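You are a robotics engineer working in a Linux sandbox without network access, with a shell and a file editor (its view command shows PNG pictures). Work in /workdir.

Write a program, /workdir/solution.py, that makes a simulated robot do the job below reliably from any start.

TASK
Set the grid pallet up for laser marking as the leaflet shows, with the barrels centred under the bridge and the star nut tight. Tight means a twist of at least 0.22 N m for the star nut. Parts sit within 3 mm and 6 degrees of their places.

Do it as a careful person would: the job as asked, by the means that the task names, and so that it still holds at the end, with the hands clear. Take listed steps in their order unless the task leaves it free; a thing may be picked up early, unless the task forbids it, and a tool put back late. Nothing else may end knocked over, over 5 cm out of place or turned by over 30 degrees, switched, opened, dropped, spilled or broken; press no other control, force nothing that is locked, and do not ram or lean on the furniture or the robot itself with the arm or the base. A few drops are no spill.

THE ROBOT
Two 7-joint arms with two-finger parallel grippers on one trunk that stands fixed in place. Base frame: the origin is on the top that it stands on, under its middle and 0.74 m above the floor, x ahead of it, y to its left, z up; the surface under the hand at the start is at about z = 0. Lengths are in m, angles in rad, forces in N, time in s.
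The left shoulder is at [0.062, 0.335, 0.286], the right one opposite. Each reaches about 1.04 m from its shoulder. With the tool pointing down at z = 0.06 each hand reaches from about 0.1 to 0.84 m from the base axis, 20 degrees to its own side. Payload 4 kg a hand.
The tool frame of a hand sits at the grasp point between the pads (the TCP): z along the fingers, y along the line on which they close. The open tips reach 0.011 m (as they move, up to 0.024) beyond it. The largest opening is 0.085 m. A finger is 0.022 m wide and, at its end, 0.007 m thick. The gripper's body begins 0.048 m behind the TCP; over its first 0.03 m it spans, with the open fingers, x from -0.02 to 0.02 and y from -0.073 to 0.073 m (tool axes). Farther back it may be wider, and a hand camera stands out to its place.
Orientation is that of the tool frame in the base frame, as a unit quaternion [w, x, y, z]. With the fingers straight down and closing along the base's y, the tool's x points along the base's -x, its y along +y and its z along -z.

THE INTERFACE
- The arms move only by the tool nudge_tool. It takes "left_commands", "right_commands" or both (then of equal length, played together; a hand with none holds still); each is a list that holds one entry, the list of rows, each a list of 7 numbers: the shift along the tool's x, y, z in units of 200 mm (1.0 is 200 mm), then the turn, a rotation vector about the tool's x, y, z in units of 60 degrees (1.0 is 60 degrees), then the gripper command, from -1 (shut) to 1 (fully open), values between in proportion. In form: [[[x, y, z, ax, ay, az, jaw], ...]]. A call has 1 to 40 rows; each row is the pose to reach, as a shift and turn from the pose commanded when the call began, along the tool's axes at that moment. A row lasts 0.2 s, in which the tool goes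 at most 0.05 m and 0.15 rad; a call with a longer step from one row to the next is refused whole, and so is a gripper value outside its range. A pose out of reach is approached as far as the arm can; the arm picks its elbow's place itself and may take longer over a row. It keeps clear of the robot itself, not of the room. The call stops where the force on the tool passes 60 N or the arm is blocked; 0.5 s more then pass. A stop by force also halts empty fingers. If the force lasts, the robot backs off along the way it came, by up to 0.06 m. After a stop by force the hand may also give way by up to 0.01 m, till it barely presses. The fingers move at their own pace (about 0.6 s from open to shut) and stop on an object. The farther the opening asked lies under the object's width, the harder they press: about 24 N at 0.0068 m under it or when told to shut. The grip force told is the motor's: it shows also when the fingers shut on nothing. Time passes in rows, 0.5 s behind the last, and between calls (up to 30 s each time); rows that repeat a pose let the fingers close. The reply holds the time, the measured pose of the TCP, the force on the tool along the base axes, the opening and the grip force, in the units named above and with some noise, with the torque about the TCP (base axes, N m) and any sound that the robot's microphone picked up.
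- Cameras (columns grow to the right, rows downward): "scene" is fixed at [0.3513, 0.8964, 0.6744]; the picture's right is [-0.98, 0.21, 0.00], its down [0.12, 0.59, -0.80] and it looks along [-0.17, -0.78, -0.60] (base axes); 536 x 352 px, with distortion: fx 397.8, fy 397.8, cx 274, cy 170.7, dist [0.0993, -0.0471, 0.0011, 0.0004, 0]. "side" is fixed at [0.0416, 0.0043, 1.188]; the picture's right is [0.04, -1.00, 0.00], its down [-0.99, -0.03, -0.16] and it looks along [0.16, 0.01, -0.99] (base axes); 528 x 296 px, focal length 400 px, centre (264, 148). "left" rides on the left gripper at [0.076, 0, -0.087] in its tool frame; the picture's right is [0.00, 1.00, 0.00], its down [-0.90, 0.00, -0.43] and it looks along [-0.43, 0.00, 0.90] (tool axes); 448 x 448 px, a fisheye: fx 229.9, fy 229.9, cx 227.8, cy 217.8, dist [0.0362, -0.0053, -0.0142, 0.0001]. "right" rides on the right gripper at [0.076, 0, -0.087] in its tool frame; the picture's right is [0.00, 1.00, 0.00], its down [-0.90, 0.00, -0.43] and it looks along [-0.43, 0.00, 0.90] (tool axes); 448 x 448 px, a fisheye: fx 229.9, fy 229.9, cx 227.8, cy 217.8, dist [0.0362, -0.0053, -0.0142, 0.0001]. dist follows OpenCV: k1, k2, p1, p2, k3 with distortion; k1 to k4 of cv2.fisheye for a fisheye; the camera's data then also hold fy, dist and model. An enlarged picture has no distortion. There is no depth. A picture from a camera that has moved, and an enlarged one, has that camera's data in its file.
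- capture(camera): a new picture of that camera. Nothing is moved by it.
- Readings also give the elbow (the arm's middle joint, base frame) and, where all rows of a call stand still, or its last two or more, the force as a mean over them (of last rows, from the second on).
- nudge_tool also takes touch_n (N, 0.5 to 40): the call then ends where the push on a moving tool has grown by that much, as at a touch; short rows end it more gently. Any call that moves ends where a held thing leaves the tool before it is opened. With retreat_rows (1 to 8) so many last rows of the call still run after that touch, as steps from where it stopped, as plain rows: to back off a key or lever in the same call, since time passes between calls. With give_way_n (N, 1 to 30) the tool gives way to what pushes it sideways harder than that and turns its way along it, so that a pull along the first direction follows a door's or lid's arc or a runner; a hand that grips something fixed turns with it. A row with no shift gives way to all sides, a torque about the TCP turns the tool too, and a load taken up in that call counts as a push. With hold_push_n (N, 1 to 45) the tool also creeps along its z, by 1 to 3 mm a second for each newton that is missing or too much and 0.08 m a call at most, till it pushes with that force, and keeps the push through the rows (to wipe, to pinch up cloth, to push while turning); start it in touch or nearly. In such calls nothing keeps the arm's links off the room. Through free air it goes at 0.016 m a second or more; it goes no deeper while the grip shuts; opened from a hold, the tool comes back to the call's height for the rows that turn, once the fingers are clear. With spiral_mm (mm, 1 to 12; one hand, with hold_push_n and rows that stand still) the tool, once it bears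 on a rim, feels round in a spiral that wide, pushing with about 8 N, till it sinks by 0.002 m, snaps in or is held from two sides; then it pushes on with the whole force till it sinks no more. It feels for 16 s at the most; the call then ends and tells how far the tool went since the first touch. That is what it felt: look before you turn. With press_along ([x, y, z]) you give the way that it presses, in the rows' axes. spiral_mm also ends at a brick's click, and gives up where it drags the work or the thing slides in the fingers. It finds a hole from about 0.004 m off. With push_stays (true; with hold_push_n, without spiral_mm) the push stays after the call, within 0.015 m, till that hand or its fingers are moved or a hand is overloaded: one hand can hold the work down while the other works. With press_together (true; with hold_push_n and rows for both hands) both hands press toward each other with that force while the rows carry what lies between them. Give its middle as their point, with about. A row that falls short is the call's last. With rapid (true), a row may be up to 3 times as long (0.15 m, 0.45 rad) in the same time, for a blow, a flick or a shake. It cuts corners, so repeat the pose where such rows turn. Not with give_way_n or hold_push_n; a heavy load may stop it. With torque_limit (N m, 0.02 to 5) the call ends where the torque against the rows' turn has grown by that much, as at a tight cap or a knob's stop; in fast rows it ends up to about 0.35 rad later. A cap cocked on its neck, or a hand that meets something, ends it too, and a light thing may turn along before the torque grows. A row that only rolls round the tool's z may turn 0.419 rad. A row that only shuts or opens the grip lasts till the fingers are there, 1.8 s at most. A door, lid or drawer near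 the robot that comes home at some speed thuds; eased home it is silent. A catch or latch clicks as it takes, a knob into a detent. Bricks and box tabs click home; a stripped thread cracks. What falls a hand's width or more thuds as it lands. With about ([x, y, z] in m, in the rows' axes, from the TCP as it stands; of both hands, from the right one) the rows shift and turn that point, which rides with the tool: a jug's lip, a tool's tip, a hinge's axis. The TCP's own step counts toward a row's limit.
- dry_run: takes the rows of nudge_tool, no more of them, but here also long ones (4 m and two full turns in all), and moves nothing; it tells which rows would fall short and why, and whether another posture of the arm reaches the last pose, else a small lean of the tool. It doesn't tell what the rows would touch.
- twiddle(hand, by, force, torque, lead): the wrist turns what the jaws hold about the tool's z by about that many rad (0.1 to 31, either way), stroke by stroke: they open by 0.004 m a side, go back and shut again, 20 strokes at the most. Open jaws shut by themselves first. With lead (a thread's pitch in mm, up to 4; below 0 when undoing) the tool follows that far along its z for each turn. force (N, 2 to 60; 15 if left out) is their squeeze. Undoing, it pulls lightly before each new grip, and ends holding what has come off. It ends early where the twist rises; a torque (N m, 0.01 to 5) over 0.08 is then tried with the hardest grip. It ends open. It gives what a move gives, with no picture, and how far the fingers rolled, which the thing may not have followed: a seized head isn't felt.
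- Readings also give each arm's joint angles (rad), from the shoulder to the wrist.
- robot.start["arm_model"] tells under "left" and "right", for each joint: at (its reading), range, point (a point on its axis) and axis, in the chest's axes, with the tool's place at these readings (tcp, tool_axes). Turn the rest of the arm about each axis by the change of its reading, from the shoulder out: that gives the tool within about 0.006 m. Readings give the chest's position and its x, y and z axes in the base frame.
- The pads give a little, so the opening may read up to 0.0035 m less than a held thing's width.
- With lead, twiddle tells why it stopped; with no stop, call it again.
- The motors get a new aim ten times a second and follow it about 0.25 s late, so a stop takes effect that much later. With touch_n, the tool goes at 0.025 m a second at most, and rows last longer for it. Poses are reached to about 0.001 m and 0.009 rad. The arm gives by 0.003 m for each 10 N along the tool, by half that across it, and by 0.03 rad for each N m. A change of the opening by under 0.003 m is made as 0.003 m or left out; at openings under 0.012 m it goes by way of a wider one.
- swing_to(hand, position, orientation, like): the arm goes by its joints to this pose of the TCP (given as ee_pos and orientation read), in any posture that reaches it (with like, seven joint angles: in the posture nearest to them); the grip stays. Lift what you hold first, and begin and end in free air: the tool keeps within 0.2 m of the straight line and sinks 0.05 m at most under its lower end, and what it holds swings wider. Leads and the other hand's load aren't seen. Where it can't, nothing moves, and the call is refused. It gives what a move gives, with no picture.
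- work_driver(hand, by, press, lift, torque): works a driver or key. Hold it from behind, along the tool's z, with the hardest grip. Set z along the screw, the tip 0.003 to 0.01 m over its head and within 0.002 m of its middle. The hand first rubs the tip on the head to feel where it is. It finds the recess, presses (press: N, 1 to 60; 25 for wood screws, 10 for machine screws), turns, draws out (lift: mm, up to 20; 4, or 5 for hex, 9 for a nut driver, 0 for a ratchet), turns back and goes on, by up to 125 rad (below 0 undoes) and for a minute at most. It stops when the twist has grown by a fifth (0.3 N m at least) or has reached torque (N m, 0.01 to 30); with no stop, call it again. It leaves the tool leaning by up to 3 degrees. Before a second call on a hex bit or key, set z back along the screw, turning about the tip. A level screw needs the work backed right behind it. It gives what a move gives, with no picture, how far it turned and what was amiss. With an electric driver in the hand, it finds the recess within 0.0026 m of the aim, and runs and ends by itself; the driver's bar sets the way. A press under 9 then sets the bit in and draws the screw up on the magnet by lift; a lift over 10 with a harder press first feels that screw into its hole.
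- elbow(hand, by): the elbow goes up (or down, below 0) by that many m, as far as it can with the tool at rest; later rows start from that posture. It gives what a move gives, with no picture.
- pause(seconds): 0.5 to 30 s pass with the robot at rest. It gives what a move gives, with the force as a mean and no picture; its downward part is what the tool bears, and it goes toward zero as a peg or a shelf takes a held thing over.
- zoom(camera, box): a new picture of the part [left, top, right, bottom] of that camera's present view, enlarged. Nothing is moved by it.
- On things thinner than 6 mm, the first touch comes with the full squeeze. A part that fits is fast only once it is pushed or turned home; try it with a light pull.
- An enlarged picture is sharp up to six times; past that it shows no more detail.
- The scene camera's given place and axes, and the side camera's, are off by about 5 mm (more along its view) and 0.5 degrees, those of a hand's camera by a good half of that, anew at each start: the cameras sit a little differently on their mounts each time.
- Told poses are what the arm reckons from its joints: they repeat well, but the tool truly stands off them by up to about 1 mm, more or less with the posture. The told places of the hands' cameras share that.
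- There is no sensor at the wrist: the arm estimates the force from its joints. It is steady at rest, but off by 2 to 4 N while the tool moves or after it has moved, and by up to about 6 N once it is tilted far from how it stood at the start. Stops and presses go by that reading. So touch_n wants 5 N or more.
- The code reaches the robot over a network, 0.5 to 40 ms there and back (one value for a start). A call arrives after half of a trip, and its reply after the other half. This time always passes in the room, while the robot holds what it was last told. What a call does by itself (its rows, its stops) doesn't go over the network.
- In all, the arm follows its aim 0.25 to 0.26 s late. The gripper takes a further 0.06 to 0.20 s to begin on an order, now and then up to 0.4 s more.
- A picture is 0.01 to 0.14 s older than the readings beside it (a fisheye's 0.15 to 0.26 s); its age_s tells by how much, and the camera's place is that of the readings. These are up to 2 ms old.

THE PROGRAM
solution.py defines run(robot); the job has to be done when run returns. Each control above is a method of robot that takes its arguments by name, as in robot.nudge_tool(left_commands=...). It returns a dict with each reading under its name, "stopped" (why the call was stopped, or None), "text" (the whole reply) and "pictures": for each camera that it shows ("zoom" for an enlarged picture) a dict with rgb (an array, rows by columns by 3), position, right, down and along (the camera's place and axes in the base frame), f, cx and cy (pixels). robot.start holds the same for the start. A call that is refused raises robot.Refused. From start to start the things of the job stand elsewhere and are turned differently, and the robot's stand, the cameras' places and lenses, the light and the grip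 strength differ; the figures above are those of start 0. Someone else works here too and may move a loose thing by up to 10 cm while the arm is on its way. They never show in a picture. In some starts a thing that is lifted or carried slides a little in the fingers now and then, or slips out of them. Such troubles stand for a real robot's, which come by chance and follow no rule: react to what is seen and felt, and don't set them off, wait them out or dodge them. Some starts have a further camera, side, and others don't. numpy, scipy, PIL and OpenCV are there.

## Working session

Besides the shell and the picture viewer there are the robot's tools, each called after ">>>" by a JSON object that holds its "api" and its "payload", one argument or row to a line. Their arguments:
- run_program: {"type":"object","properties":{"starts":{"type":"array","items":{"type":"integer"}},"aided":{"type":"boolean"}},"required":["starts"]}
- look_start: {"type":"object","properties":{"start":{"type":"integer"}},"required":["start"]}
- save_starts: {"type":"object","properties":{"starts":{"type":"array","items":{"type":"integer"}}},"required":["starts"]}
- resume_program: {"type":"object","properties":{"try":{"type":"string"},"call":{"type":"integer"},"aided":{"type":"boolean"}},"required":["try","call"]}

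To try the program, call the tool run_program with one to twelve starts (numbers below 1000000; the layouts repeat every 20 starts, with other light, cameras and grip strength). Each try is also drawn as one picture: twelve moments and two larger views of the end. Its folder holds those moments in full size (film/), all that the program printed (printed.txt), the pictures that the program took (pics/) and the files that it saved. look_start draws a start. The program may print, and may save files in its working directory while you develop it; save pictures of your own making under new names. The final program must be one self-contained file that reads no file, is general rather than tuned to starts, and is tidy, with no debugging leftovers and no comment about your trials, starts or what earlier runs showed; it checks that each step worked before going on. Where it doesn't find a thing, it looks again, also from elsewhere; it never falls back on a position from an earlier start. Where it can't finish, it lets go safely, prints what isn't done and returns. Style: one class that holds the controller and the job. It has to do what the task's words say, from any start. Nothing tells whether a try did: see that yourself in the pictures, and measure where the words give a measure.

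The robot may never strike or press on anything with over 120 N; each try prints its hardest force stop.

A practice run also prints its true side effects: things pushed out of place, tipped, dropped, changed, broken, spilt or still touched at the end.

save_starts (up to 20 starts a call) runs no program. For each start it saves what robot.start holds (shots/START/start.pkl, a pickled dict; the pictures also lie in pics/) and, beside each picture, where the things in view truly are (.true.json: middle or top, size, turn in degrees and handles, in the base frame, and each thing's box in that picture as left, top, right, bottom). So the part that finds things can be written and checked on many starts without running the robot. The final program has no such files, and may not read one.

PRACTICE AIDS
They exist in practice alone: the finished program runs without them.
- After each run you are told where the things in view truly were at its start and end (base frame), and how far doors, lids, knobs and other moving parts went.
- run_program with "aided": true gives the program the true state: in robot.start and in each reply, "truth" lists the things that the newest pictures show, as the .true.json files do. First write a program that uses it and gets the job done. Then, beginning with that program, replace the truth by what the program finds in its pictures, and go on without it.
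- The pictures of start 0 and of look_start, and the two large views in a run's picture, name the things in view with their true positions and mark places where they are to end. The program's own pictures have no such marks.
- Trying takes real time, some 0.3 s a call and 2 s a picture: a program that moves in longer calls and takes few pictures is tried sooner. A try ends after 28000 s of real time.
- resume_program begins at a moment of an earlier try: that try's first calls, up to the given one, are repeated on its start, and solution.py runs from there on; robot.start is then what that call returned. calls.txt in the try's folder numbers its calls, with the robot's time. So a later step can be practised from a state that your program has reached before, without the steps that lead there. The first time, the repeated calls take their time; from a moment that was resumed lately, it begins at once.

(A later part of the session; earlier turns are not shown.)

>>> {"api": "run_program", "payload": {
  "starts": [189,191,193,194,195,196],
  "aided": true
}}

```text
start 189: the program ran to its end; ended at 520 s after 276 calls; force stops 0; side effects: none; picture: runs/048_start189/film.png
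truly, at the start (base frame, m): locating pin middle [0.14, 0.352, 0.015], turned -58.0 degrees; locating pin middle [0.224, 0.116, 0.015], turned 49.0 degrees; locating pin middle [0.219, 0.231, 0.015], turned -36.0 degrees; locating pin middle [0.101, 0.197, 0.015], turned -116.0 degrees; sensor barrel middle [0.29, -0.347, 0.018], turned -90.0 degrees; sensor barrel middle [0.29, -0.399, 0.018], turned -90.0 degrees; plate nest middle [0.354, 0.217, 0.013], turned -71.0 degrees; vee block middle [0.391, 0.396, 0.014], turned -145.0 degrees; blank tag middle [0.29, -0.253, 0.016], turned -90.0 degrees; clamp bridge middle [0.349, -0.149, 0.011], turned -2.0 degrees; star nut middle [0.151, -0.138, 0.013], turned -136.0 degrees; leaflet middle [0.569, 0.066, 0.133], turned -92.0 degrees
truly, at the end (base frame, m): locating pin middle [0.31, 0.06, 0.023], turned 21.0 degrees; locating pin middle [0.39, 0.02, 0.023], turned 150.0 degrees; locating pin middle [0.39, -0.1, 0.023], turned -25.0 degrees; locating pin middle [0.31, -0.02, 0.023], turned -105.0 degrees; sensor barrel middle [0.29, -0.347, 0.018], turned -90.0 degrees; sensor barrel middle [0.29, -0.399, 0.018], turned -90.0 degrees; plate nest middle [0.354, 0.217, 0.013], turned -71.0 degrees; vee block middle [0.342, 0.53, 0.074], turned 179.0 degrees; blank tag middle [0.29, -0.253, 0.016], turned -90.0 degrees; clamp bridge middle [0.349, -0.149, 0.011], turned -2.0 degrees; star nut middle [0.151, -0.138, 0.013], turned -136.0 degrees
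Not done: the vee block cannot be set down. Still to be set up: vee block, plate nest, blank tag, sensor barrel, sensor barrel, clamp bridge, star nut.

start 191: the program ran to its end; ended at 1293 s after 740 calls; force stops 0; side effects: none; picture: runs/048_start191/film.png
truly, at the start (base frame, m): locating pin middle [0.314, -0.009, 0.015], turned -31.0 degrees; locating pin middle [0.474, -0.129, 0.015], turned -158.0 degrees; locating pin middle [0.413, -0.026, 0.015], turned 75.0 degrees; locating pin middle [0.09, -0.085, 0.015], turned -83.0 degrees; sensor barrel middle [0.29, -0.547, 0.018], turned -90.0 degrees; sensor barrel middle [0.29, -0.599, 0.018], turned -90.0 degrees; plate nest middle [0.108, 0.19, 0.013], turned -96.0 degrees; vee block middle [0.5, 0.147, 0.014], turned -4.0 degrees; blank tag middle [0.29, -0.453, 0.016], turned -90.0 degrees; clamp bridge middle [0.417, -0.67, 0.01], turned 171.0 degrees; star nut middle [0.427, -0.474, 0.013], turned -89.0 degrees; leaflet middle [0.599, -0.195, 0.133], turned -89.0 degrees
truly, at the end (base frame, m): locating pin middle [0.391, -0.3, 0.023], turned 79.0 degrees; locating pin middle [0.31, -0.14, 0.023], turned 124.0 degrees; sensor barrel middle [0.39, -0.272, 0.074], turned -90.0 degrees; sensor barrel middle [0.392, -0.272, 0.057], turned -90.0 degrees; plate nest middle [0.309, -0.181, 0.033], turned 90.0 degrees; vee block middle [0.391, -0.24, 0.034], turned 90.0 degrees; blank tag middle [0.309, -0.181, 0.044], turned 90.0 degrees; clamp bridge middle [0.417, -0.67, 0.01], turned 171.0 degrees; star nut middle [0.427, -0.474, 0.013], turned -89.0 degrees
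Not done: the sensor barrel cannot be set down. Still to be set up: sensor barrel, sensor barrel, clamp bridge, star nut.

start 193: the program ran to its end; ended at 1711 s after 904 calls; force stops 0; side effects: none; picture: runs/048_start193/film.png
truly, at the start (base frame, m): locating pin middle [0.215, 0.056, 0.015], turned 77.0 degrees; locating pin middle [0.391, 0.188, 0.015], turned -19.0 degrees; locating pin middle [0.192, 0.26, 0.015], turned -96.0 degrees; locating pin middle [0.225, 0.164, 0.015], turned -63.0 degrees; sensor barrel middle [0.29, -0.297, 0.018], turned -90.0 degrees; sensor barrel middle [0.29, -0.349, 0.018], turned -90.0 degrees; plate nest middle [0.363, 0.405, 0.013], turned -143.0 degrees; vee block middle [0.493, 0.377, 0.014], turned -75.0 degrees; blank tag middle [0.29, -0.203, 0.016], turned -90.0 degrees; clamp bridge middle [0.393, -0.358, 0.01], turned -77.0 degrees; star nut middle [0.072, -0.109, 0.013], turned 38.0 degrees; leaflet middle [0.572, -0.076, 0.133], turned -90.0 degrees
truly, at the end (base frame, m): locating pin middle [0.31, 0.11, 0.023], turned -121.0 degrees; locating pin middle [0.39, -0.05, 0.023], turned -53.0 degrees; sensor barrel middle [0.391, 0.04, 0.053], turned -90.0 degrees; sensor barrel middle [0.39, -0.02, 0.053], turned 90.0 degrees; plate nest middle [0.31, 0.07, 0.033], turned -90.0 degrees; vee block middle [0.391, 0.01, 0.034], turned -90.0 degrees; blank tag middle [0.31, 0.07, 0.044], turned -90.0 degrees; clamp bridge middle [0.391, 0.01, 0.062], turned -90.0 degrees; star nut middle [0.072, -0.109, 0.013], turned 38.0 degrees
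Not done: harness gave up. Still to be set up: clamp bridge, star nut.

start 194: the program ran to its end; ended at 1007 s after 467 calls; force stops 0; side effects: none; picture: runs/048_start194/film.png
truly, at the start (base frame, m): locating pin middle [0.305, 0.121, 0.015], turned 77.0 degrees; locating pin middle [0.183, -0.17, 0.015], turned -94.0 degrees; locating pin middle [0.261, -0.097, 0.015], turned 159.0 degrees; locating pin middle [0.221, 0.113, 0.015], turned 149.0 degrees; sensor barrel middle [0.29, -0.447, 0.018], turned -90.0 degrees; sensor barrel middle [0.29, -0.499, 0.018], turned -90.0 degrees; plate nest middle [0.076, 0.145, 0.013], turned 59.0 degrees; vee block middle [0.457, 0.127, 0.014], turned 102.0 degrees; blank tag middle [0.291, -0.36, 0.016], turned -86.0 degrees; clamp bridge middle [0.16, -0.406, 0.01], turned 113.0 degrees; star nut middle [0.364, -0.293, 0.013], turned -108.0 degrees; leaflet middle [0.575, -0.263, 0.133], turned -88.0 degrees
truly, at the end (base frame, m): locating pin middle [0.39, -0.08, 0.023], turned 20.0 degrees; locating pin middle [0.31, -0.04, 0.023], turned -83.0 degrees; locating pin middle [0.31, -0.12, 0.023], turned 80.0 degrees; locating pin middle [0.39, -0.2, 0.023], turned -109.0 degrees; sensor barrel middle [0.29, -0.447, 0.018], turned -90.0 degrees; sensor barrel middle [0.29, -0.499, 0.018], turned -90.0 degrees; plate nest middle [0.076, 0.145, 0.013], turned 59.0 degrees; vee block middle [0.399, 0.165, 0.02], turned -67.0 degrees; blank tag middle [0.291, -0.36, 0.016], turned -86.0 degrees; clamp bridge middle [0.16, -0.406, 0.01], turned 113.0 degrees; star nut middle [0.364, -0.293, 0.013], turned -108.0 degrees
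Not done: harness gave up. Still to be set up: vee block, plate nest, blank tag, sensor barrel, sensor barrel, clamp bridge, star nut.

start 195: the program ran to its end; ended at 1358 s after 641 calls; force stops 0; side effects: none; picture: runs/048_start195/film.png
truly, at the start (base frame, m): locating pin middle [0.137, 0.188, 0.015], turned -6.0 degrees; locating pin middle [0.109, 0.079, 0.015], turned 105.0 degrees; locating pin middle [0.096, 0.134, 0.015], turned -130.0 degrees; locating pin middle [0.28, 0.466, 0.015], turned 134.0 degrees; sensor barrel middle [0.24, -0.297, 0.018], turned -90.0 degrees; sensor barrel middle [0.24, -0.349, 0.018], turned -90.0 degrees; plate nest middle [0.37, 0.447, 0.013], turned 80.0 degrees; vee block middle [0.403, 0.313, 0.014], turned -12.0 degrees; blank tag middle [0.24, -0.203, 0.016], turned -90.0 degrees; clamp bridge middle [0.43, -0.306, 0.01], turned 171.0 degrees; star nut middle [0.153, 0.029, 0.013], turned -111.0 degrees; leaflet middle [0.565, -0.014, 0.133], turned -91.0 degrees
truly, at the end (base frame, m): sensor barrel middle [0.34, 0.04, 0.052], turned -90.0 degrees; sensor barrel middle [0.339, -0.02, 0.052], turned -90.0 degrees; plate nest middle [0.26, 0.071, 0.033], turned -90.0 degrees; vee block middle [0.34, 0.01, 0.034], turned -90.0 degrees; blank tag middle [0.26, 0.07, 0.044], turned -90.0 degrees; clamp bridge middle [0.339, 0.01, 0.062], turned 90.0 degrees; star nut middle [0.34, 0.01, 0.083], turned -65.0 degrees

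start 196: the program ran to its end; ended at 1361 s after 681 calls; force stops 0; side effects: none; picture: runs/048_start196/film.png
truly, at the start (base frame, m): locating pin middle [0.271, 0.218, 0.015], turned -58.0 degrees; locating pin middle [0.192, 0.342, 0.015], turned 131.0 degrees; locating pin middle [0.243, 0.054, 0.015], turned -96.0 degrees; locating pin middle [0.155, 0.119, 0.015], turned 41.0 degrees; sensor barrel middle [0.29, -0.297, 0.018], turned -90.0 degrees; sensor barrel middle [0.29, -0.349, 0.018], turned -90.0 degrees; plate nest middle [0.406, 0.352, 0.013], turned -141.0 degrees; vee block middle [0.574, 0.342, 0.014], turned -70.0 degrees; blank tag middle [0.285, -0.204, 0.016], turned -89.0 degrees; clamp bridge middle [0.418, -0.29, 0.01], turned -148.0 degrees; star nut middle [0.409, -0.104, 0.013], turned -12.0 degrees; leaflet middle [0.614, 0.02, 0.133], turned -90.0 degrees
truly, at the end (base frame, m): locating pin middle [0.39, -0.05, 0.023], turned -48.0 degrees; locating pin middle [0.31, 0.11, 0.023], turned 169.0 degrees; locating pin middle [0.31, 0.03, 0.023], turned -81.0 degrees; locating pin middle [0.39, 0.07, 0.023], turned 142.0 degrees; sensor barrel middle [0.39, 0.039, 0.052], turned -90.0 degrees; sensor barrel middle [0.389, -0.021, 0.052], turned -90.0 degrees; plate nest middle [0.31, 0.07, 0.033], turned -90.0 degrees; vee block middle [0.39, 0.009, 0.034], turned -90.0 degrees; blank tag middle [0.31, 0.069, 0.044], turned -90.0 degrees; clamp bridge middle [0.39, 0.009, 0.062], turned 90.0 degrees; star nut middle [0.39, 0.01, 0.084], turned -43.0 degrees
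```

```bash
cd /workdir && python3 sm.py 048 | cut -c1-1000; echo; echo == 191; grep -n "PUT blank" runs/048_start191/log.txt; sed -n '/PUT blank/,$p' runs/048_start191/log.txt | grep -vE " Q | fit#.*pallet" | cut -c1-190 | head -90
```

```text
048_start189 put 4 elb 0.33 t 519.6 INJECT:blo@311 LOST:blo@311 loc.47 DET@340 UNWIND:Tru@449 UNWIND:Tru@462 UNWIND:Tru@464 TRAVEL:False@467 ASIDE:blo@467 UNWIND:Tru@477 UNWIND:Tru@488 UNWIND:Tru@490 TRAVEL:False@492 ASIDE:blo@492 STOP@498 Not done: the vee block cannot be set down. Still to be set up: vee block, plate nest, blank tag, sensor barrel, sensor barrel, clamp bridge, star nut.
048_start191 put 9 elb 0.44 t 1293.4 STOP@234 TRAVEL:False@239 SLIP:pin@239 LOST:pin@262 loc.58 DET@290 STOP@434 TRAVEL:False@437 SLIP:blo@437 LOST:blo@438 loc.49 INJECT:blo@469 LOST:blo@469 loc.48 DET@508 SPIRAL@618 INJECT:nes@718 LOST:nes@718 loc.66 DET@757 SPIRAL@927 LOST:bar@1071 loc.69 LOST:bar@1120 loc.73 PUSH@1242 STOP@1254 PUSH@1260 STOP@1271 PUSH@1277 ASIDE:bar@1280 ASIDE:bar@1280 Not done: the sensor barrel cannot be set down. Still to be set up: sensor barrel, sensor barrel, clamp bridge, star nut.
048_start193 put 9 elb 0.36 t 1710.9 STOP@130 TRAVEL:False@132 SLIP:pin@132 LOST:pin@133 loc.65 DET@171 LOST:pin@330 loc.16 loc.00 loc.00 loc.04 loc.02 loc.15 loc.31 loc.27 loc.28 STOP@662 TRAVEL:False@665 SLIP:blo@665 LOST:blo@666 loc.58 DRAG:blo@694 LOST:blo@694 loc.51 INJECT:blo@735 LOST:blo@735 loc.51 STOP@803 TRAVEL:False@805 SLIP:blo@805 LOST:blo@807 loc.56 LOST:nes@923 loc.79 INJECT:nes@950 LOST:nes@950 loc.80 DET@988 PUSH@1032 INJECT:bri@1280 LOST:bri@1280 loc.54 DET@1309 STOP@1407 TRAVEL:False@1409 SLIP:bri@1409 LOST:bri@1410 loc.39 DET@1468 PUSH@1547 PUSH@1553 PUSH@1559 ASIDE:bri@1562 DET@1575 Not done: harness gave up. Still to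 be set up: clamp bridge, star nut.
048_start194 put 4 elb 0.35 t 1007.1 INJECT:blo@329 LOST:blo@329 loc.36 loc.38 loc.00 DET@472 LOST:blo@489 loc.32 loc.40 loc.00 DET@639 LOST:blo@653 loc.34 loc.38 DET@766 LOST:blo@795 loc.34 loc.41 loc.00 DET@937 LOST:blo@950 loc.34 Not done: harness gave up. Still to be set up: vee block, plate nest, blank tag, sensor barrel, sensor barrel, clamp bridge, star nut.
048_start195 put 11 elb 0.24 t 1358.5 LOST:blo@278 loc.49 DRAG:blo@319 LOST:blo@319 loc.49 INJECT:blo@360 LOST:blo@360 loc.49 SPIRAL@442 STOP@530 TRAVEL:False@532 SLIP:nes@532 LOST:nes@534 loc.75 DRAG:nes@569 LOST:nes@569 loc.73 INJECT:nes@612 LOST:nes@612 loc.73 INJECT:bri@927 LOST:bri@927 loc.31 loc.82 DET@981 
048_start196 put 11 elb 0.34 t 1360.8 INJECT:blo@311 LOST:blo@311 loc.61 DET@341 LOST:nes@498 loc.82 INJECT:nes@527 LOST:nes@527 loc.82 DET@569 INJECT:bri@863 LOST:bri@863 loc.84 DET@892 LOST:bri@912 loc.85 DET@940 STOP@1027 SLIP:bri@1029 LOST:bri@1031 loc.84 

== 191
500: 949.9 PUT blank tag tries 2
 949.9 PUT blank tag tries 2
 949.9   plan sensor barrel FINAL cost 3.3 right lean 0.25>0.25 w 18 open 38 grip [30.4  0.  21.9] q7 -0.6 0.1 cpu 1.0
 954.9   TRAVEL right True [ 0.4 -0.   0.6 -1.5  3.1 -1.6] elbow z 0.47 off 0.32
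 955.9    fit#203 barrel  share 0.79 step [  -0.2   -0.5   -0.1    0.    -0.2 -119.7] [ 289.8 -599.5   17.9] yaw 0.1 tilt 0.0| true [ 290. -599.   18.] yaw -90.0 tilt 90
 955.9    fit#204 barrel  share 0.79 step [-0.  -0.  -0.1  0.  -0.2 -0.1] [ 289.8 -599.5   17.9] yaw 0.1 tilt 0.0| true [ 290. -599.   18.] yaw -90.0 tilt 90
 955.9   plan sensor barrel FINAL cost 2.9 right lean 0.25>0.25 w 18 open 38 grip [30.4  0.  21.9] q7 -0.5 0.1 cpu 1.0
 958.9    settle [-0.4  0.5 -0.1 -0.3  0.7 -1.1]
 958.9    nudge {'touch_n': 8} ->  [ 320.2 -599.4   39.7] F [0.6, -0.7, 0.6] w 38.4 
 962.3    jaws 0.0 -> 18.0 N 35.9
 963.3    fit#205 barrel  share 0.69 step [-0.4  0.2  0.   0.   0.3 -6.4] [ 289.4 -599.2   18. ] yaw -0.3 tilt 0.0| true [ 290. -599.   18.] yaw -90.0 tilt 90
 963.3    fit#206 barrel  share 0.70 step [ 0.   0.   0.   0.   0.1 -3.5] [ 289.5 -599.2   18. ] yaw -0.5 tilt 0.0| true [ 290. -599.   18.] yaw -90.0 tilt 90
 968.7   TRAVEL right True [ 1.4  0.6 -0.2 -0.1 -1.9  3.5] elbow z 0.48 off 0.30
 969.7    fit#207 barrel  share 0.73 step [ 0.2 -0.1  0.2  0.  -5.9 -1.4] [ 388.4 -269.9   78.2] yaw 0.1 tilt 0.4| true [ 388. -270.   78.] yaw -90.0 tilt 90
 969.7    fit#208 barrel  share 0.73 step [ 0.  -0.   0.   0.  -0.1 -0.4] [ 388.4 -269.9   78.2] yaw 0.0 tilt 0.5| true [ 388. -270.   78.] yaw -90.0 tilt 90
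 974.0    settle [ 0.  -0.   0.4  1.5  0.8  1. ]
 974.0    nudge {'touch_n': 6} -> row 7 (right hand): TOUCH [ 420.4 -269.7   78.7] F [-1.2, 0.9, 0.7] w 18.0 
 975.9    lower left 11.5
 978.0    jaws 30.0 -> 29.6 N 0.1
 981.4    fit#210 barrel  share 0.75 step [-2.2  1.8  0.1  0.  -0.   1.2] [ 387.6 -268.3   53.8] yaw 0.1 tilt 0.0| true [ 390. -268.   57.] yaw -90.0 tilt 90
 981.4    fit#211 barrel  share 0.75 step [ 0.  -0.   0.1  0.  -0.  -0. ] [ 387.7 -268.3   53.8] yaw 0.1 tilt 0.0| true [ 390. -268.   57.] yaw -90.0 tilt 90
 981.4   plan sensor barrel FINAL cost 3.5 right lean 0.25>0.25 w 18 open 38 grip [30.4 -0.  21.9] q7 0.1 0.1 cpu 1.5
 984.2   TRAVEL right True [-0.4  0.1  0.2  3.4 -1.3 -3.9] elbow z 0.50 off 0.29
 985.2    fit#212 barrel  share 0.74 step [-0.  -0.3  0.1  0.  -0.1 -0.2] [ 387.6 -268.6   53.8] yaw 0.1 tilt 0.0| true [ 390. -268.   57.] yaw -90.0 tilt 90
 985.2    fit#213 barrel  share 0.74 step [ 0.   0.   0.1  0.  -0.1  0.2] [ 387.7 -268.6   53.9] yaw 0.1 tilt 0.0| true [ 390. -268.   57.] yaw -90.0 tilt 90
 985.2   plan sensor barrel FINAL cost 3.5 right lean 0.25>0.25 w 18 open 38 grip [30.4  0.  21.9] q7 0.1 0.1 cpu 1.7
 989.6    settle [ 0.  -0.4  0.5  1.4  0.7 -3.4]
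 989.6    nudge {'touch_n': 8} ->  [ 417.4 -268.    75.7] F [0.1, 0.8, 0.1] w 37.6 
 993.0    jaws 0.0 -> 17.6 N 35.8
 994.0    fit#214 barrel  share 0.52 step [-0.9  0.5  0.   0.   0.3  4.2] [ 386.7 -268.2   53.8] yaw 0.3 tilt 0.0| true [ 390. -268.   57.] yaw -90.0 tilt 90
 994.0    fit#215 barrel  share 0.52 step [-0.1 -0.1 -0.   0.   0.2  4.7] [ 386.7 -268.3   53.8] yaw 0.6 tilt 0.0| true [ 390. -268.   57.] yaw -90.0 tilt 90
 996.5   TRAVEL right True [-0.4 -0.6 -0.4 -3.7  8.1 -3.5] elbow z 0.48 off 0.30
 997.5    fit#216 barrel  share 0.63 step [ 0.2  0.2  0.4  0.  22.8  1.3] [ 389.8 -270.6   78.8] yaw -0.2 tilt 1.8| true [ 393. -270.   81.] yaw -90.0 tilt 90
 997.5    fit#217 barrel  share 0.63 step [ 0.  -0.   0.  -0.   0.3 -0.3] [ 389.8 -270.6   78.8] yaw -0.2 tilt 1.8| true [ 393. -270.   81.] yaw -90.0 tilt 90
1002.3    settle [ 0.2  0.2  0.  -1.2  5.3 -2.8]
1002.3    nudge {'touch_n': 6} -> row 8 (right hand): TOUCH [ 420.4 -269.8   76. ] F [-1.3, 0.9, 0.3] w 17.6 
1004.4    lower left 9.0
1005.5    jaws 30.0 -> 29.6 N 0.0
1009.0    fit#219 barrel  share 0.72 step [ 1.3  0.   0.1  0.  -0.2 -0.4] [ 391.  -270.4   53.5] yaw -0.1 tilt 0.0| true [ 393. -270.   57.] yaw -90.0 tilt 90
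1009.0    fit#220 barrel  share 0.73 step [ 0.  -0.   0.1  0.  -0.1  0. ] [ 391.  -270.4   53.6] yaw -0.1 tilt 0.0| true [ 393. -270.   57.] yaw -90.0 tilt 90
1009.0 PUT sensor barrel tries 3
1009.0   plan sensor barrel FINAL cost 3.1 right lean 0.25>0.25 w 18 open 38 grip [30.4  0.  21.9] q7 -0.5 0.2 cpu 1.2
1013.3   TRAVEL right True [-1.3  0.3  0.3 -5.2 -1.1 -1.1] elbow z 0.46 off 0.34
1014.3    fit#221 barrel  share 0.79 step [  -0.2   -0.4   -0.     0.    -0.  -120.3] [ 289.8 -547.4   18. ] yaw 0.0 tilt 0.0| true [ 290. -547.   18.] yaw -90.0 tilt 90
1014.3    fit#222 barrel  share 0.79 step [-0.   0.  -0.   0.   0.   0.1] [ 289.8 -547.4   17.9] yaw 0.0 tilt 0.0| true [ 290. -547.   18.] yaw -90.0 tilt 90
1014.3   plan sensor barrel FINAL cost 2.9 right lean 0.25>0.25 w 18 open 38 grip [30.4  0.  21.9] q7 -0.4 0.2 cpu 1.4
1018.5    settle [-0.1 -0.5 -0.1 -1.9  0.7  1.7]
1018.5    nudge {'touch_n': 8} ->  [ 319.9 -547.    40.1] F [-0.4, 1.0, 0.7] w 38.4 
1021.9    jaws 0.0 -> 18.0 N 35.5
1022.9    fit#223 barrel  share 0.67 step [-0.5 -0.1 -0.   0.  -0.8 -1.8] [ 289.3 -547.4   17.9] yaw -0.1 tilt 0.0| true [ 290. -547.   18.] yaw -90.0 tilt 90
1022.9    fit#224 barrel  share 0.67 step [ 0.   0.  -0.   0.  -0.6 -0.6] [ 289.3 -547.4   17.9] yaw -0.1 tilt 0.1| true [ 290. -547.   18.] yaw -90.0 tilt 90
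1028.8   TRAVEL right True [ 0.5  0.9  0.8 -4.4 -2.8 -2. ] elbow z 0.47 off 0.31
1029.8    fit#225 barrel  share 0.72 step [  0.1  -0.1  -0.   -0.  -50.9   2.1] [ 389.7 -209.4   77.4] yaw -0.1 tilt 3.1| true [ 390. -209.   77.] yaw -89.0 tilt 93
1029.8    fit#226 barrel  share 0.71 step [ 0.1  0.   0.   0.  -0.8  1. ] [ 389.8 -209.4   77.4] yaw -0.0 tilt 3.1| true [ 390. -209.   77.] yaw -89.0 tilt 93
1034.5    settle [-0.1  0.2 -0.1  4.2  3.1 -3.2]
1034.5    nudge {'touch_n': 6} -> row 7 (right hand): TOUCH [ 421.6 -209.3   79.1] F [0.2, 0.7, 0.5] w 17.6 
1036.3    lower left 11.7
1037.7    jaws 30.0 -> 29.6 N 0.0
1041.3    fit#228 barrel  share 0.67 step [-2.3  0.2  0.1  0.  -0.1  0.9] [ 387.6 -210.    53.6] yaw 0.0 tilt 0.0| true [ 390. -210.   57.] yaw -90.0 tilt 90
1041.3    fit#229 barrel  share 0.67 step [ 0.   0.   0.   0.  -0.1 -0.5] [ 387.6 -210.    53.6] yaw -0.0 tilt 0.0| true [ 390. -210.   57.] yaw -90.0 tilt 90
1041.3 PUT sensor barrel tries 2
1041.3 REVIEW
1050.3   TRAVEL right True [-0.6 -0.2 -0.7  2.   0.4  0.6] elbow z 0.53 off 0.32
1055.5   TRAVEL right True [-0.4  0.2 -0.2 -0.8 -1.8  0.4] elbow z 0.42 off 0.44
1056.5    fit#230 nk tag  share 0.68 step [-0.4 -0.1 -0.  -0.7 -0.1 -1.3] [ 308.  -181.2   43.7] yaw 89.8 tilt 0.6| true [ 309. -181.   44.] yaw 90.0 tilt 0
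1056.5    fit#231 nk tag  share 0.93 step [-0.2  0.1 -0.2  0.2 -0.3 -3. ] [ 308.2 -181.1   43.5] yaw 89.7 tilt 0.7| true [ 309. -181.   44.] yaw 90.0 tilt 0
1056.5    fit#232 nk tag  share 0.96 step [ 0.3 -0.  -0.2  4.1 -0.4  3. ] [ 308.6 -181.2   43.5] yaw 90.0 tilt 0.8| true [ 309. -181.   44.] yaw 90.0 tilt 0
1056.5    fit#233 nk tag x3 share 0.86 step [-0.2  0.9  0.1  7.2 -7.5 -2.6] [ 308.3 -181.2   43.7] yaw 89.9 tilt 0.6| true [ 309. -181.   44.] yaw 90.0 tilt 0
1056.5    fit#234 nk tag  share 0.68 step [-0.1  0.4 -0.  -0.1  0.7 -1.3] [ 308.  -181.2   43.7] yaw 89.8 tilt 0.6| true [ 309. -181.   44.] yaw 90.0 tilt 0
1056.5    fit#235 nk tag  share 0.93 step [ 0.1  0.2 -0.2 -0.1 -0.3 -2.9] [ 308.2 -181.1   43.5] yaw 89.7 tilt 0.7| true [ 309. -181.   44.] yaw 90.0 tilt 0
1056.5    fit#236 nk tag  share 0.96 step [-0.  -0.3 -0.2 -0.4 -3.9  3. ] [ 308.6 -181.2   43.5] yaw 90.0 tilt 0.8| true [ 309. -181.   44.] yaw 90.0 tilt 0
1056.5    fit#237 nk tag x3 share 0.86 step [ 0.  -0.   0.  -0.1 -0.1 -0. ] [ 308.3 -181.1   43.7] yaw 89.9 tilt 0.6| true [ 309. -181.   44.] yaw 90.0 tilt 0
1056.5    fit#238 barrel  share 0.73 step [-0.1  0.1 -0.2  0.7  0.4 -0.3] [ 392.6 -270.    57.3] yaw 0.1 tilt 0.3| true [ 393. -270.   57.] yaw -90.0 tilt 90
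1056.5    fit#239 barrel  share 0.59 step [ 0.7 -0.2 -0.   0.1  0.8  1.7] [ 393.3 -270.3   57.4] yaw 0.2 tilt 0.3| true [ 393. -270.   57.] yaw -90.0 tilt 90
1056.5    fit#240 barrel  share 0.66 step [ 0.2 -0.   0.1  0.  -1.9 -1.1] [ 392.9 -270.1   57.5] yaw 0.0 tilt 0.2| true [ 393. -270.   57.] yaw -90.0 tilt 90
1056.5    fit#241 barrel x3 share 0.66 step [1.7 0.2 3.9 3.  3.8 2.5] [ 392.7 -270.1   57.4] yaw 0.1 tilt 0.3| true [ 393. -270.   57.] yaw -90.0 tilt 90
1056.5    fit#242 barrel  share 0.72 step [-0.1  0.1 -0.2  0.8  0.4 -0.3] [ 392.6 -270.    57.3] yaw 0.1 tilt 0.3| true [ 393. -270.   57.] yaw -90.0 tilt 90
1056.5    fit#243 barrel  share 0.60 step [ 0.7 -0.2 -0.   0.   0.5  2. ] [ 393.4 -270.3   57.5] yaw 0.2 tilt 0.3| true [ 393. -270.   57.] yaw -90.0 tilt 90
1056.5    fit#244 barrel  share 0.67 step [ 0.2 -0.   0.1  0.  -2.1 -1.3] [ 392.9 -270.1   57.5] yaw 0.0 tilt 0.2| true [ 393. -270.   57.] yaw -90.0 tilt 90
1056.5    fit#245 barrel x3 share 0.66 step [-0.   0.   0.   0.   0.1 -0.1] [ 392.7 -270.1   57.5] yaw 0.1 tilt 0.3| true [ 393. -270.   57.] yaw -90.0 tilt 90
1059.7   TRAVEL right True [ 0.3 -0.1  0.1 -1.  -1.7 -2.2] elbow z 0.43 off 0.43
1064.8   TRAVEL right True [-0.2  0.3  0.2 -0.2  2.  -0.5] elbow z 0.53 off 0.31
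1071.0    fit#246 barrel  share 0.66 step [ 0.1  0.  -0.1 -0.3 -0.5 -0.6] [ 393.2 -270.1   57.2] yaw -0.0 tilt 0.7| true [ 393. -270.   57.] yaw -90.0 tilt 90
1071.0    fit#247 barrel  share 0.72 step [-0.  -0.1 -0.  -0.   2.1  0.2] [ 393.1 -270.2   57.3] yaw 0.0 tilt 0.7| true [ 393. -270.   57.] yaw -90.0 tilt 90
1071.0    fit#248 barrel  share 0.62 step [-0.3  0.2 -0.1  0.6 -0.3 -0. ] [ 392.8 -270.    57.2] yaw 0.0 tilt 0.7| true [ 393. -270.   57.] yaw -90.0 tilt 90
1071.0    fit#249 barrel x3 share 0.66 step [ 0.5 -0.  -0.1  9.1 -5.5 -1.3] [ 393.2 -270.1   57.3] yaw 0.0 tilt 0.7| true [ 393. -270.   57.] yaw -90.0 tilt 90
1071.0    fit#250 barrel  share 0.66 step [ 0.1  0.  -0.1 -0.3 -0.5 -0.7] [ 393.2 -270.1   57.2] yaw -0.0 tilt 0.7| true [ 393. -270.   57.] yaw -90.0 tilt 90
1071.0    fit#251 barrel  share 0.72 step [-0.  -0.1 -0.  -0.   1.9  0.1] [ 393.1 -270.2   57.3] yaw 0.0 tilt 0.7| true [ 393. -270.   57.] yaw -90.0 tilt 90
1071.0    fit#252 barrel  share 0.62 step [-0.3  0.2 -0.1  0.6 -0.3 -0.1] [ 392.8 -269.9   57.2] yaw 0.0 tilt 0.7| true [ 393. -270.   57.] yaw -90.0 tilt 90
1071.0    fit#253 barrel x3 share 0.67 step [-0.  -0.  -0.   0.1 -0.   0. ] [ 393.2 -270.1   57.3] yaw 0.0 tilt 0.7| true [ 393. -270.   57.] yaw -90.0 tilt 90
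1071.0 LOST sensor barrel at [ 393.2 -270.1   57.3]
```

```bash
cd /workdir && grep -nE "locate.* block|sought bl|plan vee|harness plan|fit#.* block x3|PUT vee" runs/048_start191/log.txt | cut -c1-190 | head -40; grep -E "fit#.* block  " runs/048_start191/log.txt | tail -12 | cut -c1-170; echo; grep -nE "locate.* block|sought bl|fit#.* block x3" runs/048_start194/log.txt | cut -c1-190 | head -12
```

```text
194: 377.2   harness plan 3.2
199: 392.1   harness plan 2.8
215: 417.0   harness plan 5.2
219: 424.2   harness plan 5.0
240: 469.2    locate#93  block at [307.2 259.1  20. ] share 0.49 [305.3 258.   19.1] yaw 59.7 tilt 92.7| true [306. 258.  20.] yaw -120.0 tilt 90
244: 469.2    fit#97  block x3 share 0.50 step [-1.6 -1.3 -0.7  7.7 19.  12.4] [305.6 257.8  19.3] yaw 59.7 tilt 91.2| true [306. 258.  20.] yaw -120.0 tilt 90
248: 469.2    fit#101  block x3 share 0.16 step [-1.5  2.4  3.3  0.9  4.8 12. ] [303.7 263.5  17.3] yaw 59.7 tilt 0.3| true [306. 258.  20.] yaw -120.0 tilt 90
252: 469.2    fit#105  block x3 share 0.20 step [ 1.7  6.8 -3.7  9.2 -5.7  3.9] [306.9 267.9  10.3] yaw 59.2 tilt 179.4| true [306. 258.  20.] yaw -120.0 tilt 90
253: 469.2    sought bl[305 257  20]T2 ne[112 189  13] ta[ 290 -454   15] nu[ 426
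265: 508.8    locate#106  block at [305.6 257.8  20. ] share 0.48 [305.3 258.1  19.4] yaw 59.7 tilt 92.5| true [306. 258.  20.] yaw -120.0 tilt 90
269: 508.8    fit#110  block x3 share 0.49 step [ 0.2 -0.1 -0.4 -1.6  1.7 12.3] [305.8 257.7  19.6] yaw 59.7 tilt 90.0| true [306. 258.  20.] yaw -120.0 tilt 90
273: 508.8    fit#114  block x3 share 0.17 step [-3.6 -4.   3.6  0.  -2.7 10. ] [298.  253.8  17.6] yaw 59.5 tilt 0.2| true [306. 258.  20.] yaw -120.0 tilt 90
277: 508.8    fit#118  block x3 share 0.20 step [  5.1   9.6  -3.5 -16.1   3.6  22.3] [306.7 267.4  10.5] yaw 60.2 tilt 179.1| true [306. 258.  20.] yaw -120.0 tilt 90
278: 508.8    sought bl[305 257  20]T2 ne[112 189  13] ta[ 290 -454   15] nu[ 426
280: 508.8   plan vee block DETOUR [366. 263.] cost 5.7 left lean 0.60>-0.97 w 28 open 48 grip [29.8 19.5 14. ] q7 -0.2 -2.8 cpu 0.8
286: 533.8   plan vee block DETOUR [366. 263.] cost 5.5 left lean 0.60>-0.97 w 28 open 48 grip [29.8 19.5 14. ] q7 -0.2 -2.8 cpu 0.7
301: 556.8   plan vee block DETOUR [380. 263.] cost 6.5 left lean 0.60>-0.97 w 40 open 60 grip [-19.5  -0.   27.1] q7 -0.1 2.9 cpu 1.1
305: 564.0   plan vee block DETOUR [380. 263.] cost 6.2 left lean 0.60>-0.97 w 40 open 60 grip [-19.5   0.   27.2] q7 -0.1 2.9 cpu 1.1
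321: 592.3   plan vee block FINAL cost 1.2 left lean -0.12>-0.12 w 40 open 60 grip [-1.9  0.  30.4] q7 2.4 0.6 cpu 0.3
325: 597.0   plan vee block FINAL cost 1.1 left lean -0.00>0.00 w 40 open 60 grip [ 0.  -0.  29.2] q7 2.2 0.5 cpu 0.2
344: 645.2 PUT vee block tries 5
345: 645.2   harness plan 5.3
349: 651.4   harness plan 5.0
365: 676.2   harness plan 4.6
371: 691.4   harness plan 4.3
 584.2    fit#131  block  share 0.16 step [-0.2  0.   1.4  0.   1.4 -0.3] [379.1 263.2  40.4] yaw -135.4 tilt 0.3| true [419. 303.  31.] yaw 45.0 tilt 160
 584.2    fit#132  block  share 0.32 step [-52.8   0.1   0.   -0.   -0.1   2.4] [416.8 300.2  40.4] yaw -135.3 tilt 0.3| true [419. 303.  31.] yaw 45.0 tilt 160
 592.3    fit#133  block  share 0.79 step [-2.7 -1.4  0.  -0.1  0.1 -3.1] [377.3 261.6  14. ] yaw -135.2 tilt 0.0| true [419. 303.  31.] yaw 45.0 tilt 160
 592.3    fit#134  block  share 0.79 step [ 0.   0.   0.1  0.  -0.1 -0.1] [377.3 261.6  14.1] yaw -135.2 tilt 0.0| true [419. 303.  31.] yaw 45.0 tilt 160
 597.0    fit#135  block  share 0.66 step [ 2.5  2.5  0.1 -0.1  0.1 -1.7] [379.8 264.2  14.2] yaw -135.3 tilt 0.0| true [419. 303.  31.] yaw 45.0 tilt 160
 597.0    fit#136  block  share 0.66 step [ 0.  -0.   0.1 -0.  -0.1 -0.2] [379.8 264.2  14.3] yaw -135.3 tilt 0.0| true [419. 303.  31.] yaw 45.0 tilt 160
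 605.4    fit#137  block  share 0.43 step [-1.1 -0.9  0.  -0.1 -0.2  1. ] [379.9 265.6  14.2] yaw -135.2 tilt 0.0| true [380. 264.  14.] yaw 45.0 tilt 180
 605.4    fit#138  block  share 0.43 step [ 0.1  0.2  0.  -0.1 -0.   7.1] [380.  265.5  14.2] yaw -134.8 tilt 0.0| true [380. 264.  14.] yaw 45.0 tilt 180
 613.8    fit#139  block  share 0.66 step [-0.1  1.4  7.6  0.  11.8  0.5] [ 390.3 -240.7  124.9] yaw -89.9 tilt 0.5| true [ 391. -242.  118.] yaw 90.0 tilt 180
 613.8    fit#140  block  share 0.66 step [-0.   0.   0.   0.   0.2 -0.3] [ 390.4 -240.7  124.9] yaw -89.9 tilt 0.6| true [ 391. -242.  118.] yaw 90.0 tilt 180
 645.2    fit#142  block  share 0.56 step [-0.4 -0.2  0.1  0.  -0.1 25.9] [ 388.3 -240.1   34.1] yaw -88.5 tilt 0.0| true [ 389. -240.   34.] yaw 91.0 tilt 180
 645.2    fit#143  block  share 0.56 step [-0.  -0.   0.1  0.1  0.  -0. ] [ 388.3 -240.1   34.2] yaw -88.5 tilt 0.0| true [ 389. -240.   34.] yaw 91.0 tilt 180

167: 366.7    locate#60  block at [393.8 163.   20. ] share 0.36 [394.7 164.4  24.2] yaw 114.4 tilt 110.5| true [399. 165.  20.] yaw -67.0 tilt 90
171: 366.7    fit#64  block x3 share 0.31 step [ -3.7  -0.6   0.2 -35.4  72.1 -31.2] [390.1 162.4  20.2] yaw -67.0 tilt 85.4| true [399. 165.  20.] yaw -67.0 tilt 90
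175: 366.7    fit#68  block x3 share 0.25 step [ 2.8 -2.8 -0.9  0.7  1.1 78.7] [398.6 162.2  13.1] yaw -66.9 tilt 0.1| true [399. 165.  20.] yaw -67.0 tilt 90
179: 366.7    fit#72  block x3 share 0.22 step [ 3.   3.6  0.3 -2.   4.6 69. ] [398.8 168.7  14.3] yaw -67.4 tilt 179.7| true [399. 165.  20.] yaw -67.0 tilt 90
193: 436.2    locate#73  block at [395. 163.  20.] share 0.38 [394.1 165.   20.6] yaw 113.0 tilt 107.5| true [399. 165.  20.] yaw -67.0 tilt 90
197: 436.2    fit#77  block x3 share 0.27 step [ -4.   -0.2  -0.4 -15.6  23.5 -32.7] [391.  162.8  19.6] yaw -67.0 tilt 88.4| true [399. 165.  20.] yaw -67.0 tilt 90
201: 436.2    fit#81  block x3 share 0.25 step [ 1.7 -4.5 -1.2  1.3 -0.5 78.7] [398.7 162.5  12.8] yaw -66.9 tilt 0.1| true [399. 165.  20.] yaw -67.0 tilt 90
205: 436.2    fit#85  block x3 share 0.22 step [ 1.9  1.3  0.2  0.9  6.5 69.1] [398.9 168.3  14.2] yaw -67.4 tilt 179.6| true [399. 165.  20.] yaw -67.0 tilt 90
211: 472.9    locate#86  block at [ 645. -571.   20.] share 0.00 [ 656.5 -571.6  140.8] yaw 101.4 tilt 90.0| true [399. 165.  20.] yaw -67.0 tilt 90
215: 472.9    fit#90  block x3 share 0.00 step [0. 0. 0. 0. 0. 0.] [ 645. -571.   20.] yaw -90.0 tilt 90.0| true [399. 165.  20.] yaw -67.0 tilt 90
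219: 472.9    fit#94  block x3 share 0.00 step [0. 0. 0. 0. 0. 0.] [ 645. -553.   20.] yaw -90.0 tilt 90.0| true [399. 165.  20.] yaw -67.0 tilt 90
223: 472.9    fit#98  block x3 share 0.00 step [0. 0. 0. 0. 0. 0.] [ 641. -573.   14.] yaw -90.0 tilt 0.0| true [399. 165.  20.] yaw -67.0 tilt 90
```

```bash
cd /workdir; ls; wc -l src/*.py; diff -r src src_v11 | head -150
```

```text
build.sh
cal.py
cals.pkl
cands.pkl
cands2.pkl
cd1.py
cd2.py
chk.py
dbg.py
dd.py
dev1.py
ed.py
er.py
er2.py
er3.py
er4.py
er5.py
fa.py
fv.py
gs.py
kin.py
ld.py
lf.py
lf2.py
lg.sh
lib0.py
m.png
m1.png
m_scene.png
m_side.png
mont.py
nt.py
o1.txt
o2.txt
og.py
og2.py
og3.py
ortho.py
pics
rf.py
rf2.py
runs
shots
sk.py
sk2.py
sk3.py
sk4.py
sk5.py
sk6.py
sk7.py
sk8.py
sk9.py
sm.py
solution.py
src
src_v1
src_v10
src_v11
src_v2
src_v3
src_v4
src_v5
src_v6
src_v7
src_v8
src_v9
start0
sv.py
sv2.py
t0.py
t1.py
t2.py
tp.py
tp10.py
tp2.py
tp3.py
tp4.py
tp5.py
tp6.py
tp7.py
tp8.py
tp9.py
ud.py
up.py
vc.py
vs.py
vt.py
vt1.py
vt2.py
vt3.py
vt4.py
vt5.py
vt6.py
vt7.py
vt8.py
x_along.py
x_drag.py
x_drop.py
x_hem.py
x_move.py
x_post.py
x_slip.py
x_survey.py
x_tag.py
x_tag2.py
x_tumble.py
  124 src/a_head.py
  154 src/b_parts.py
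  353 src/c_vision.py
  944 src/d_job.py
 1575 total
diff -r src/b_parts.py src_v11/b_parts.py
129c129
<             jaws=[jaw(Y, 40, [0, 15, 30, 55], [11]), jaw(Z, 20, [0, 60], [10]), jaw(Z, 28, [20], [14])])
---
>             jaws=[jaw(Y, 40, [0, 15, 30, 55], [11]), jaw(Z, 20, [0, 60], [10])])
136c136
<              jaws=[jaw(Y, 38, [0, 20, 32], [11]), jaw(Z, 20, [0, 25], [10]), jaw(Y, 59, [54], [11])])
---
>              jaws=[jaw(Y, 38, [0, 20, 32], [11]), jaw(Z, 20, [0, 25], [10])])
diff -r src/c_vision.py src_v11/c_vision.py
237c237
< def edge_finder(picture, kind, pose, blur):
---
> def edge_finder(picture, kind, blur):
239,240c239
<     coloured = kind.coloured and abs(pose[2, 0]) * kind.half[0] < 0.05       # tall faces mirror the mat
<     if coloured:
---
>     if kind.coloured:
255c254
<         return np.maximum(-across[..., 0], 0) if coloured else np.linalg.norm(across, axis=-1)
---
>         return np.maximum(-across[..., 0], 0) if kind.coloured else np.linalg.norm(across, axis=-1)
267c266
<     finders = [edge_finder(picture, kind, guess, 1.2) for picture in pictures]
---
>     finders = [edge_finder(picture, kind, 1.2) for picture in pictures]
318c317
<     seen = np.hstack([edge_finder(pictures[index], kind, guess, stride / 2.5)(
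---
>     seen = np.hstack([edge_finder(pictures[index], kind, stride / 2.5)(
diff -r src/d_job.py src_v11/d_job.py
57,64d56
< def clasps(grip, width, body, surface):
<     """Whether the fingers can shut this far on a part, given as boxes and as points, the palm clear of it."""
<     palm = np.array(KNUCKLES + [ball for ball in hand_balls(width) if ball[3] > 0.015])
<     x, y, z = apply(np.linalg.inv(grip), surface).T
<     return ((box_distance(apply(grip, palm[:, :3]), body).min(axis=1) > palm[:, 3]).all()
<             and (np.abs(y[(np.abs(x) < 0.013) & (z < tip_reach(width))]) < width / 2 + 0.0015).all())
< 
< 
596c588
<         body, surface = packed(boxes_of(thing.kind, np.eye(4))), skin(thing.kind, 3000)[0]
---
>         body = packed(boxes_of(thing.kind, np.eye(4)))
601,602c593,595
<             if not (len(upright_for(grip, goals["left"]))
<                     and clasps(grip, width, body, surface + thing.kind.middle)):
---
>             palm = np.array(KNUCKLES + [ball for ball in hand_balls(width) if ball[3] > 0.015])
>             if (not len(upright_for(grip, goals["left"]))
>                     or (box_distance(apply(grip, palm[:, :3]), body).min(axis=1) < palm[:, 3]).any()):
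715c708
<         self.tried += [(plan.pick @ turn("z", yaw), 0.004 * step.tries, 0.2) for yaw in (0, np.pi)]
---
>         self.tried += [(plan.pick @ turn("z", yaw), 0.004, 0.2) for yaw in (0, np.pi)]
717c710
<         self.settle(hand, plan.pick @ shift(z=-rise), 0.0006)
---
>         self.settle(hand, shift(z=rise) @ plan.pick, 0.0006)
719,720c712
<         self.slide(hand, shift(z=-deeper) @ plan.pick, 0.003, touch_n=8)
<         if self.tool(hand)[2, 3] < plan.pick[2, 3] + 0.003:
---
>         if self.lower(hand, plan.pick[2, 3] - deeper, 0.003, 8) < 0.003 + deeper:
732c724
<         self.slide(hand, self.tool(hand) @ shift(z=-0.04))
---
>         self.slide(hand, shift(z=0.04) @ self.tool(hand))
805c797
<         self.slide(hand, tool @ shift(z=-0.04), 0.01)
---
>         self.slide(hand, shift(z=0.035) @ tool, 0.01)
```

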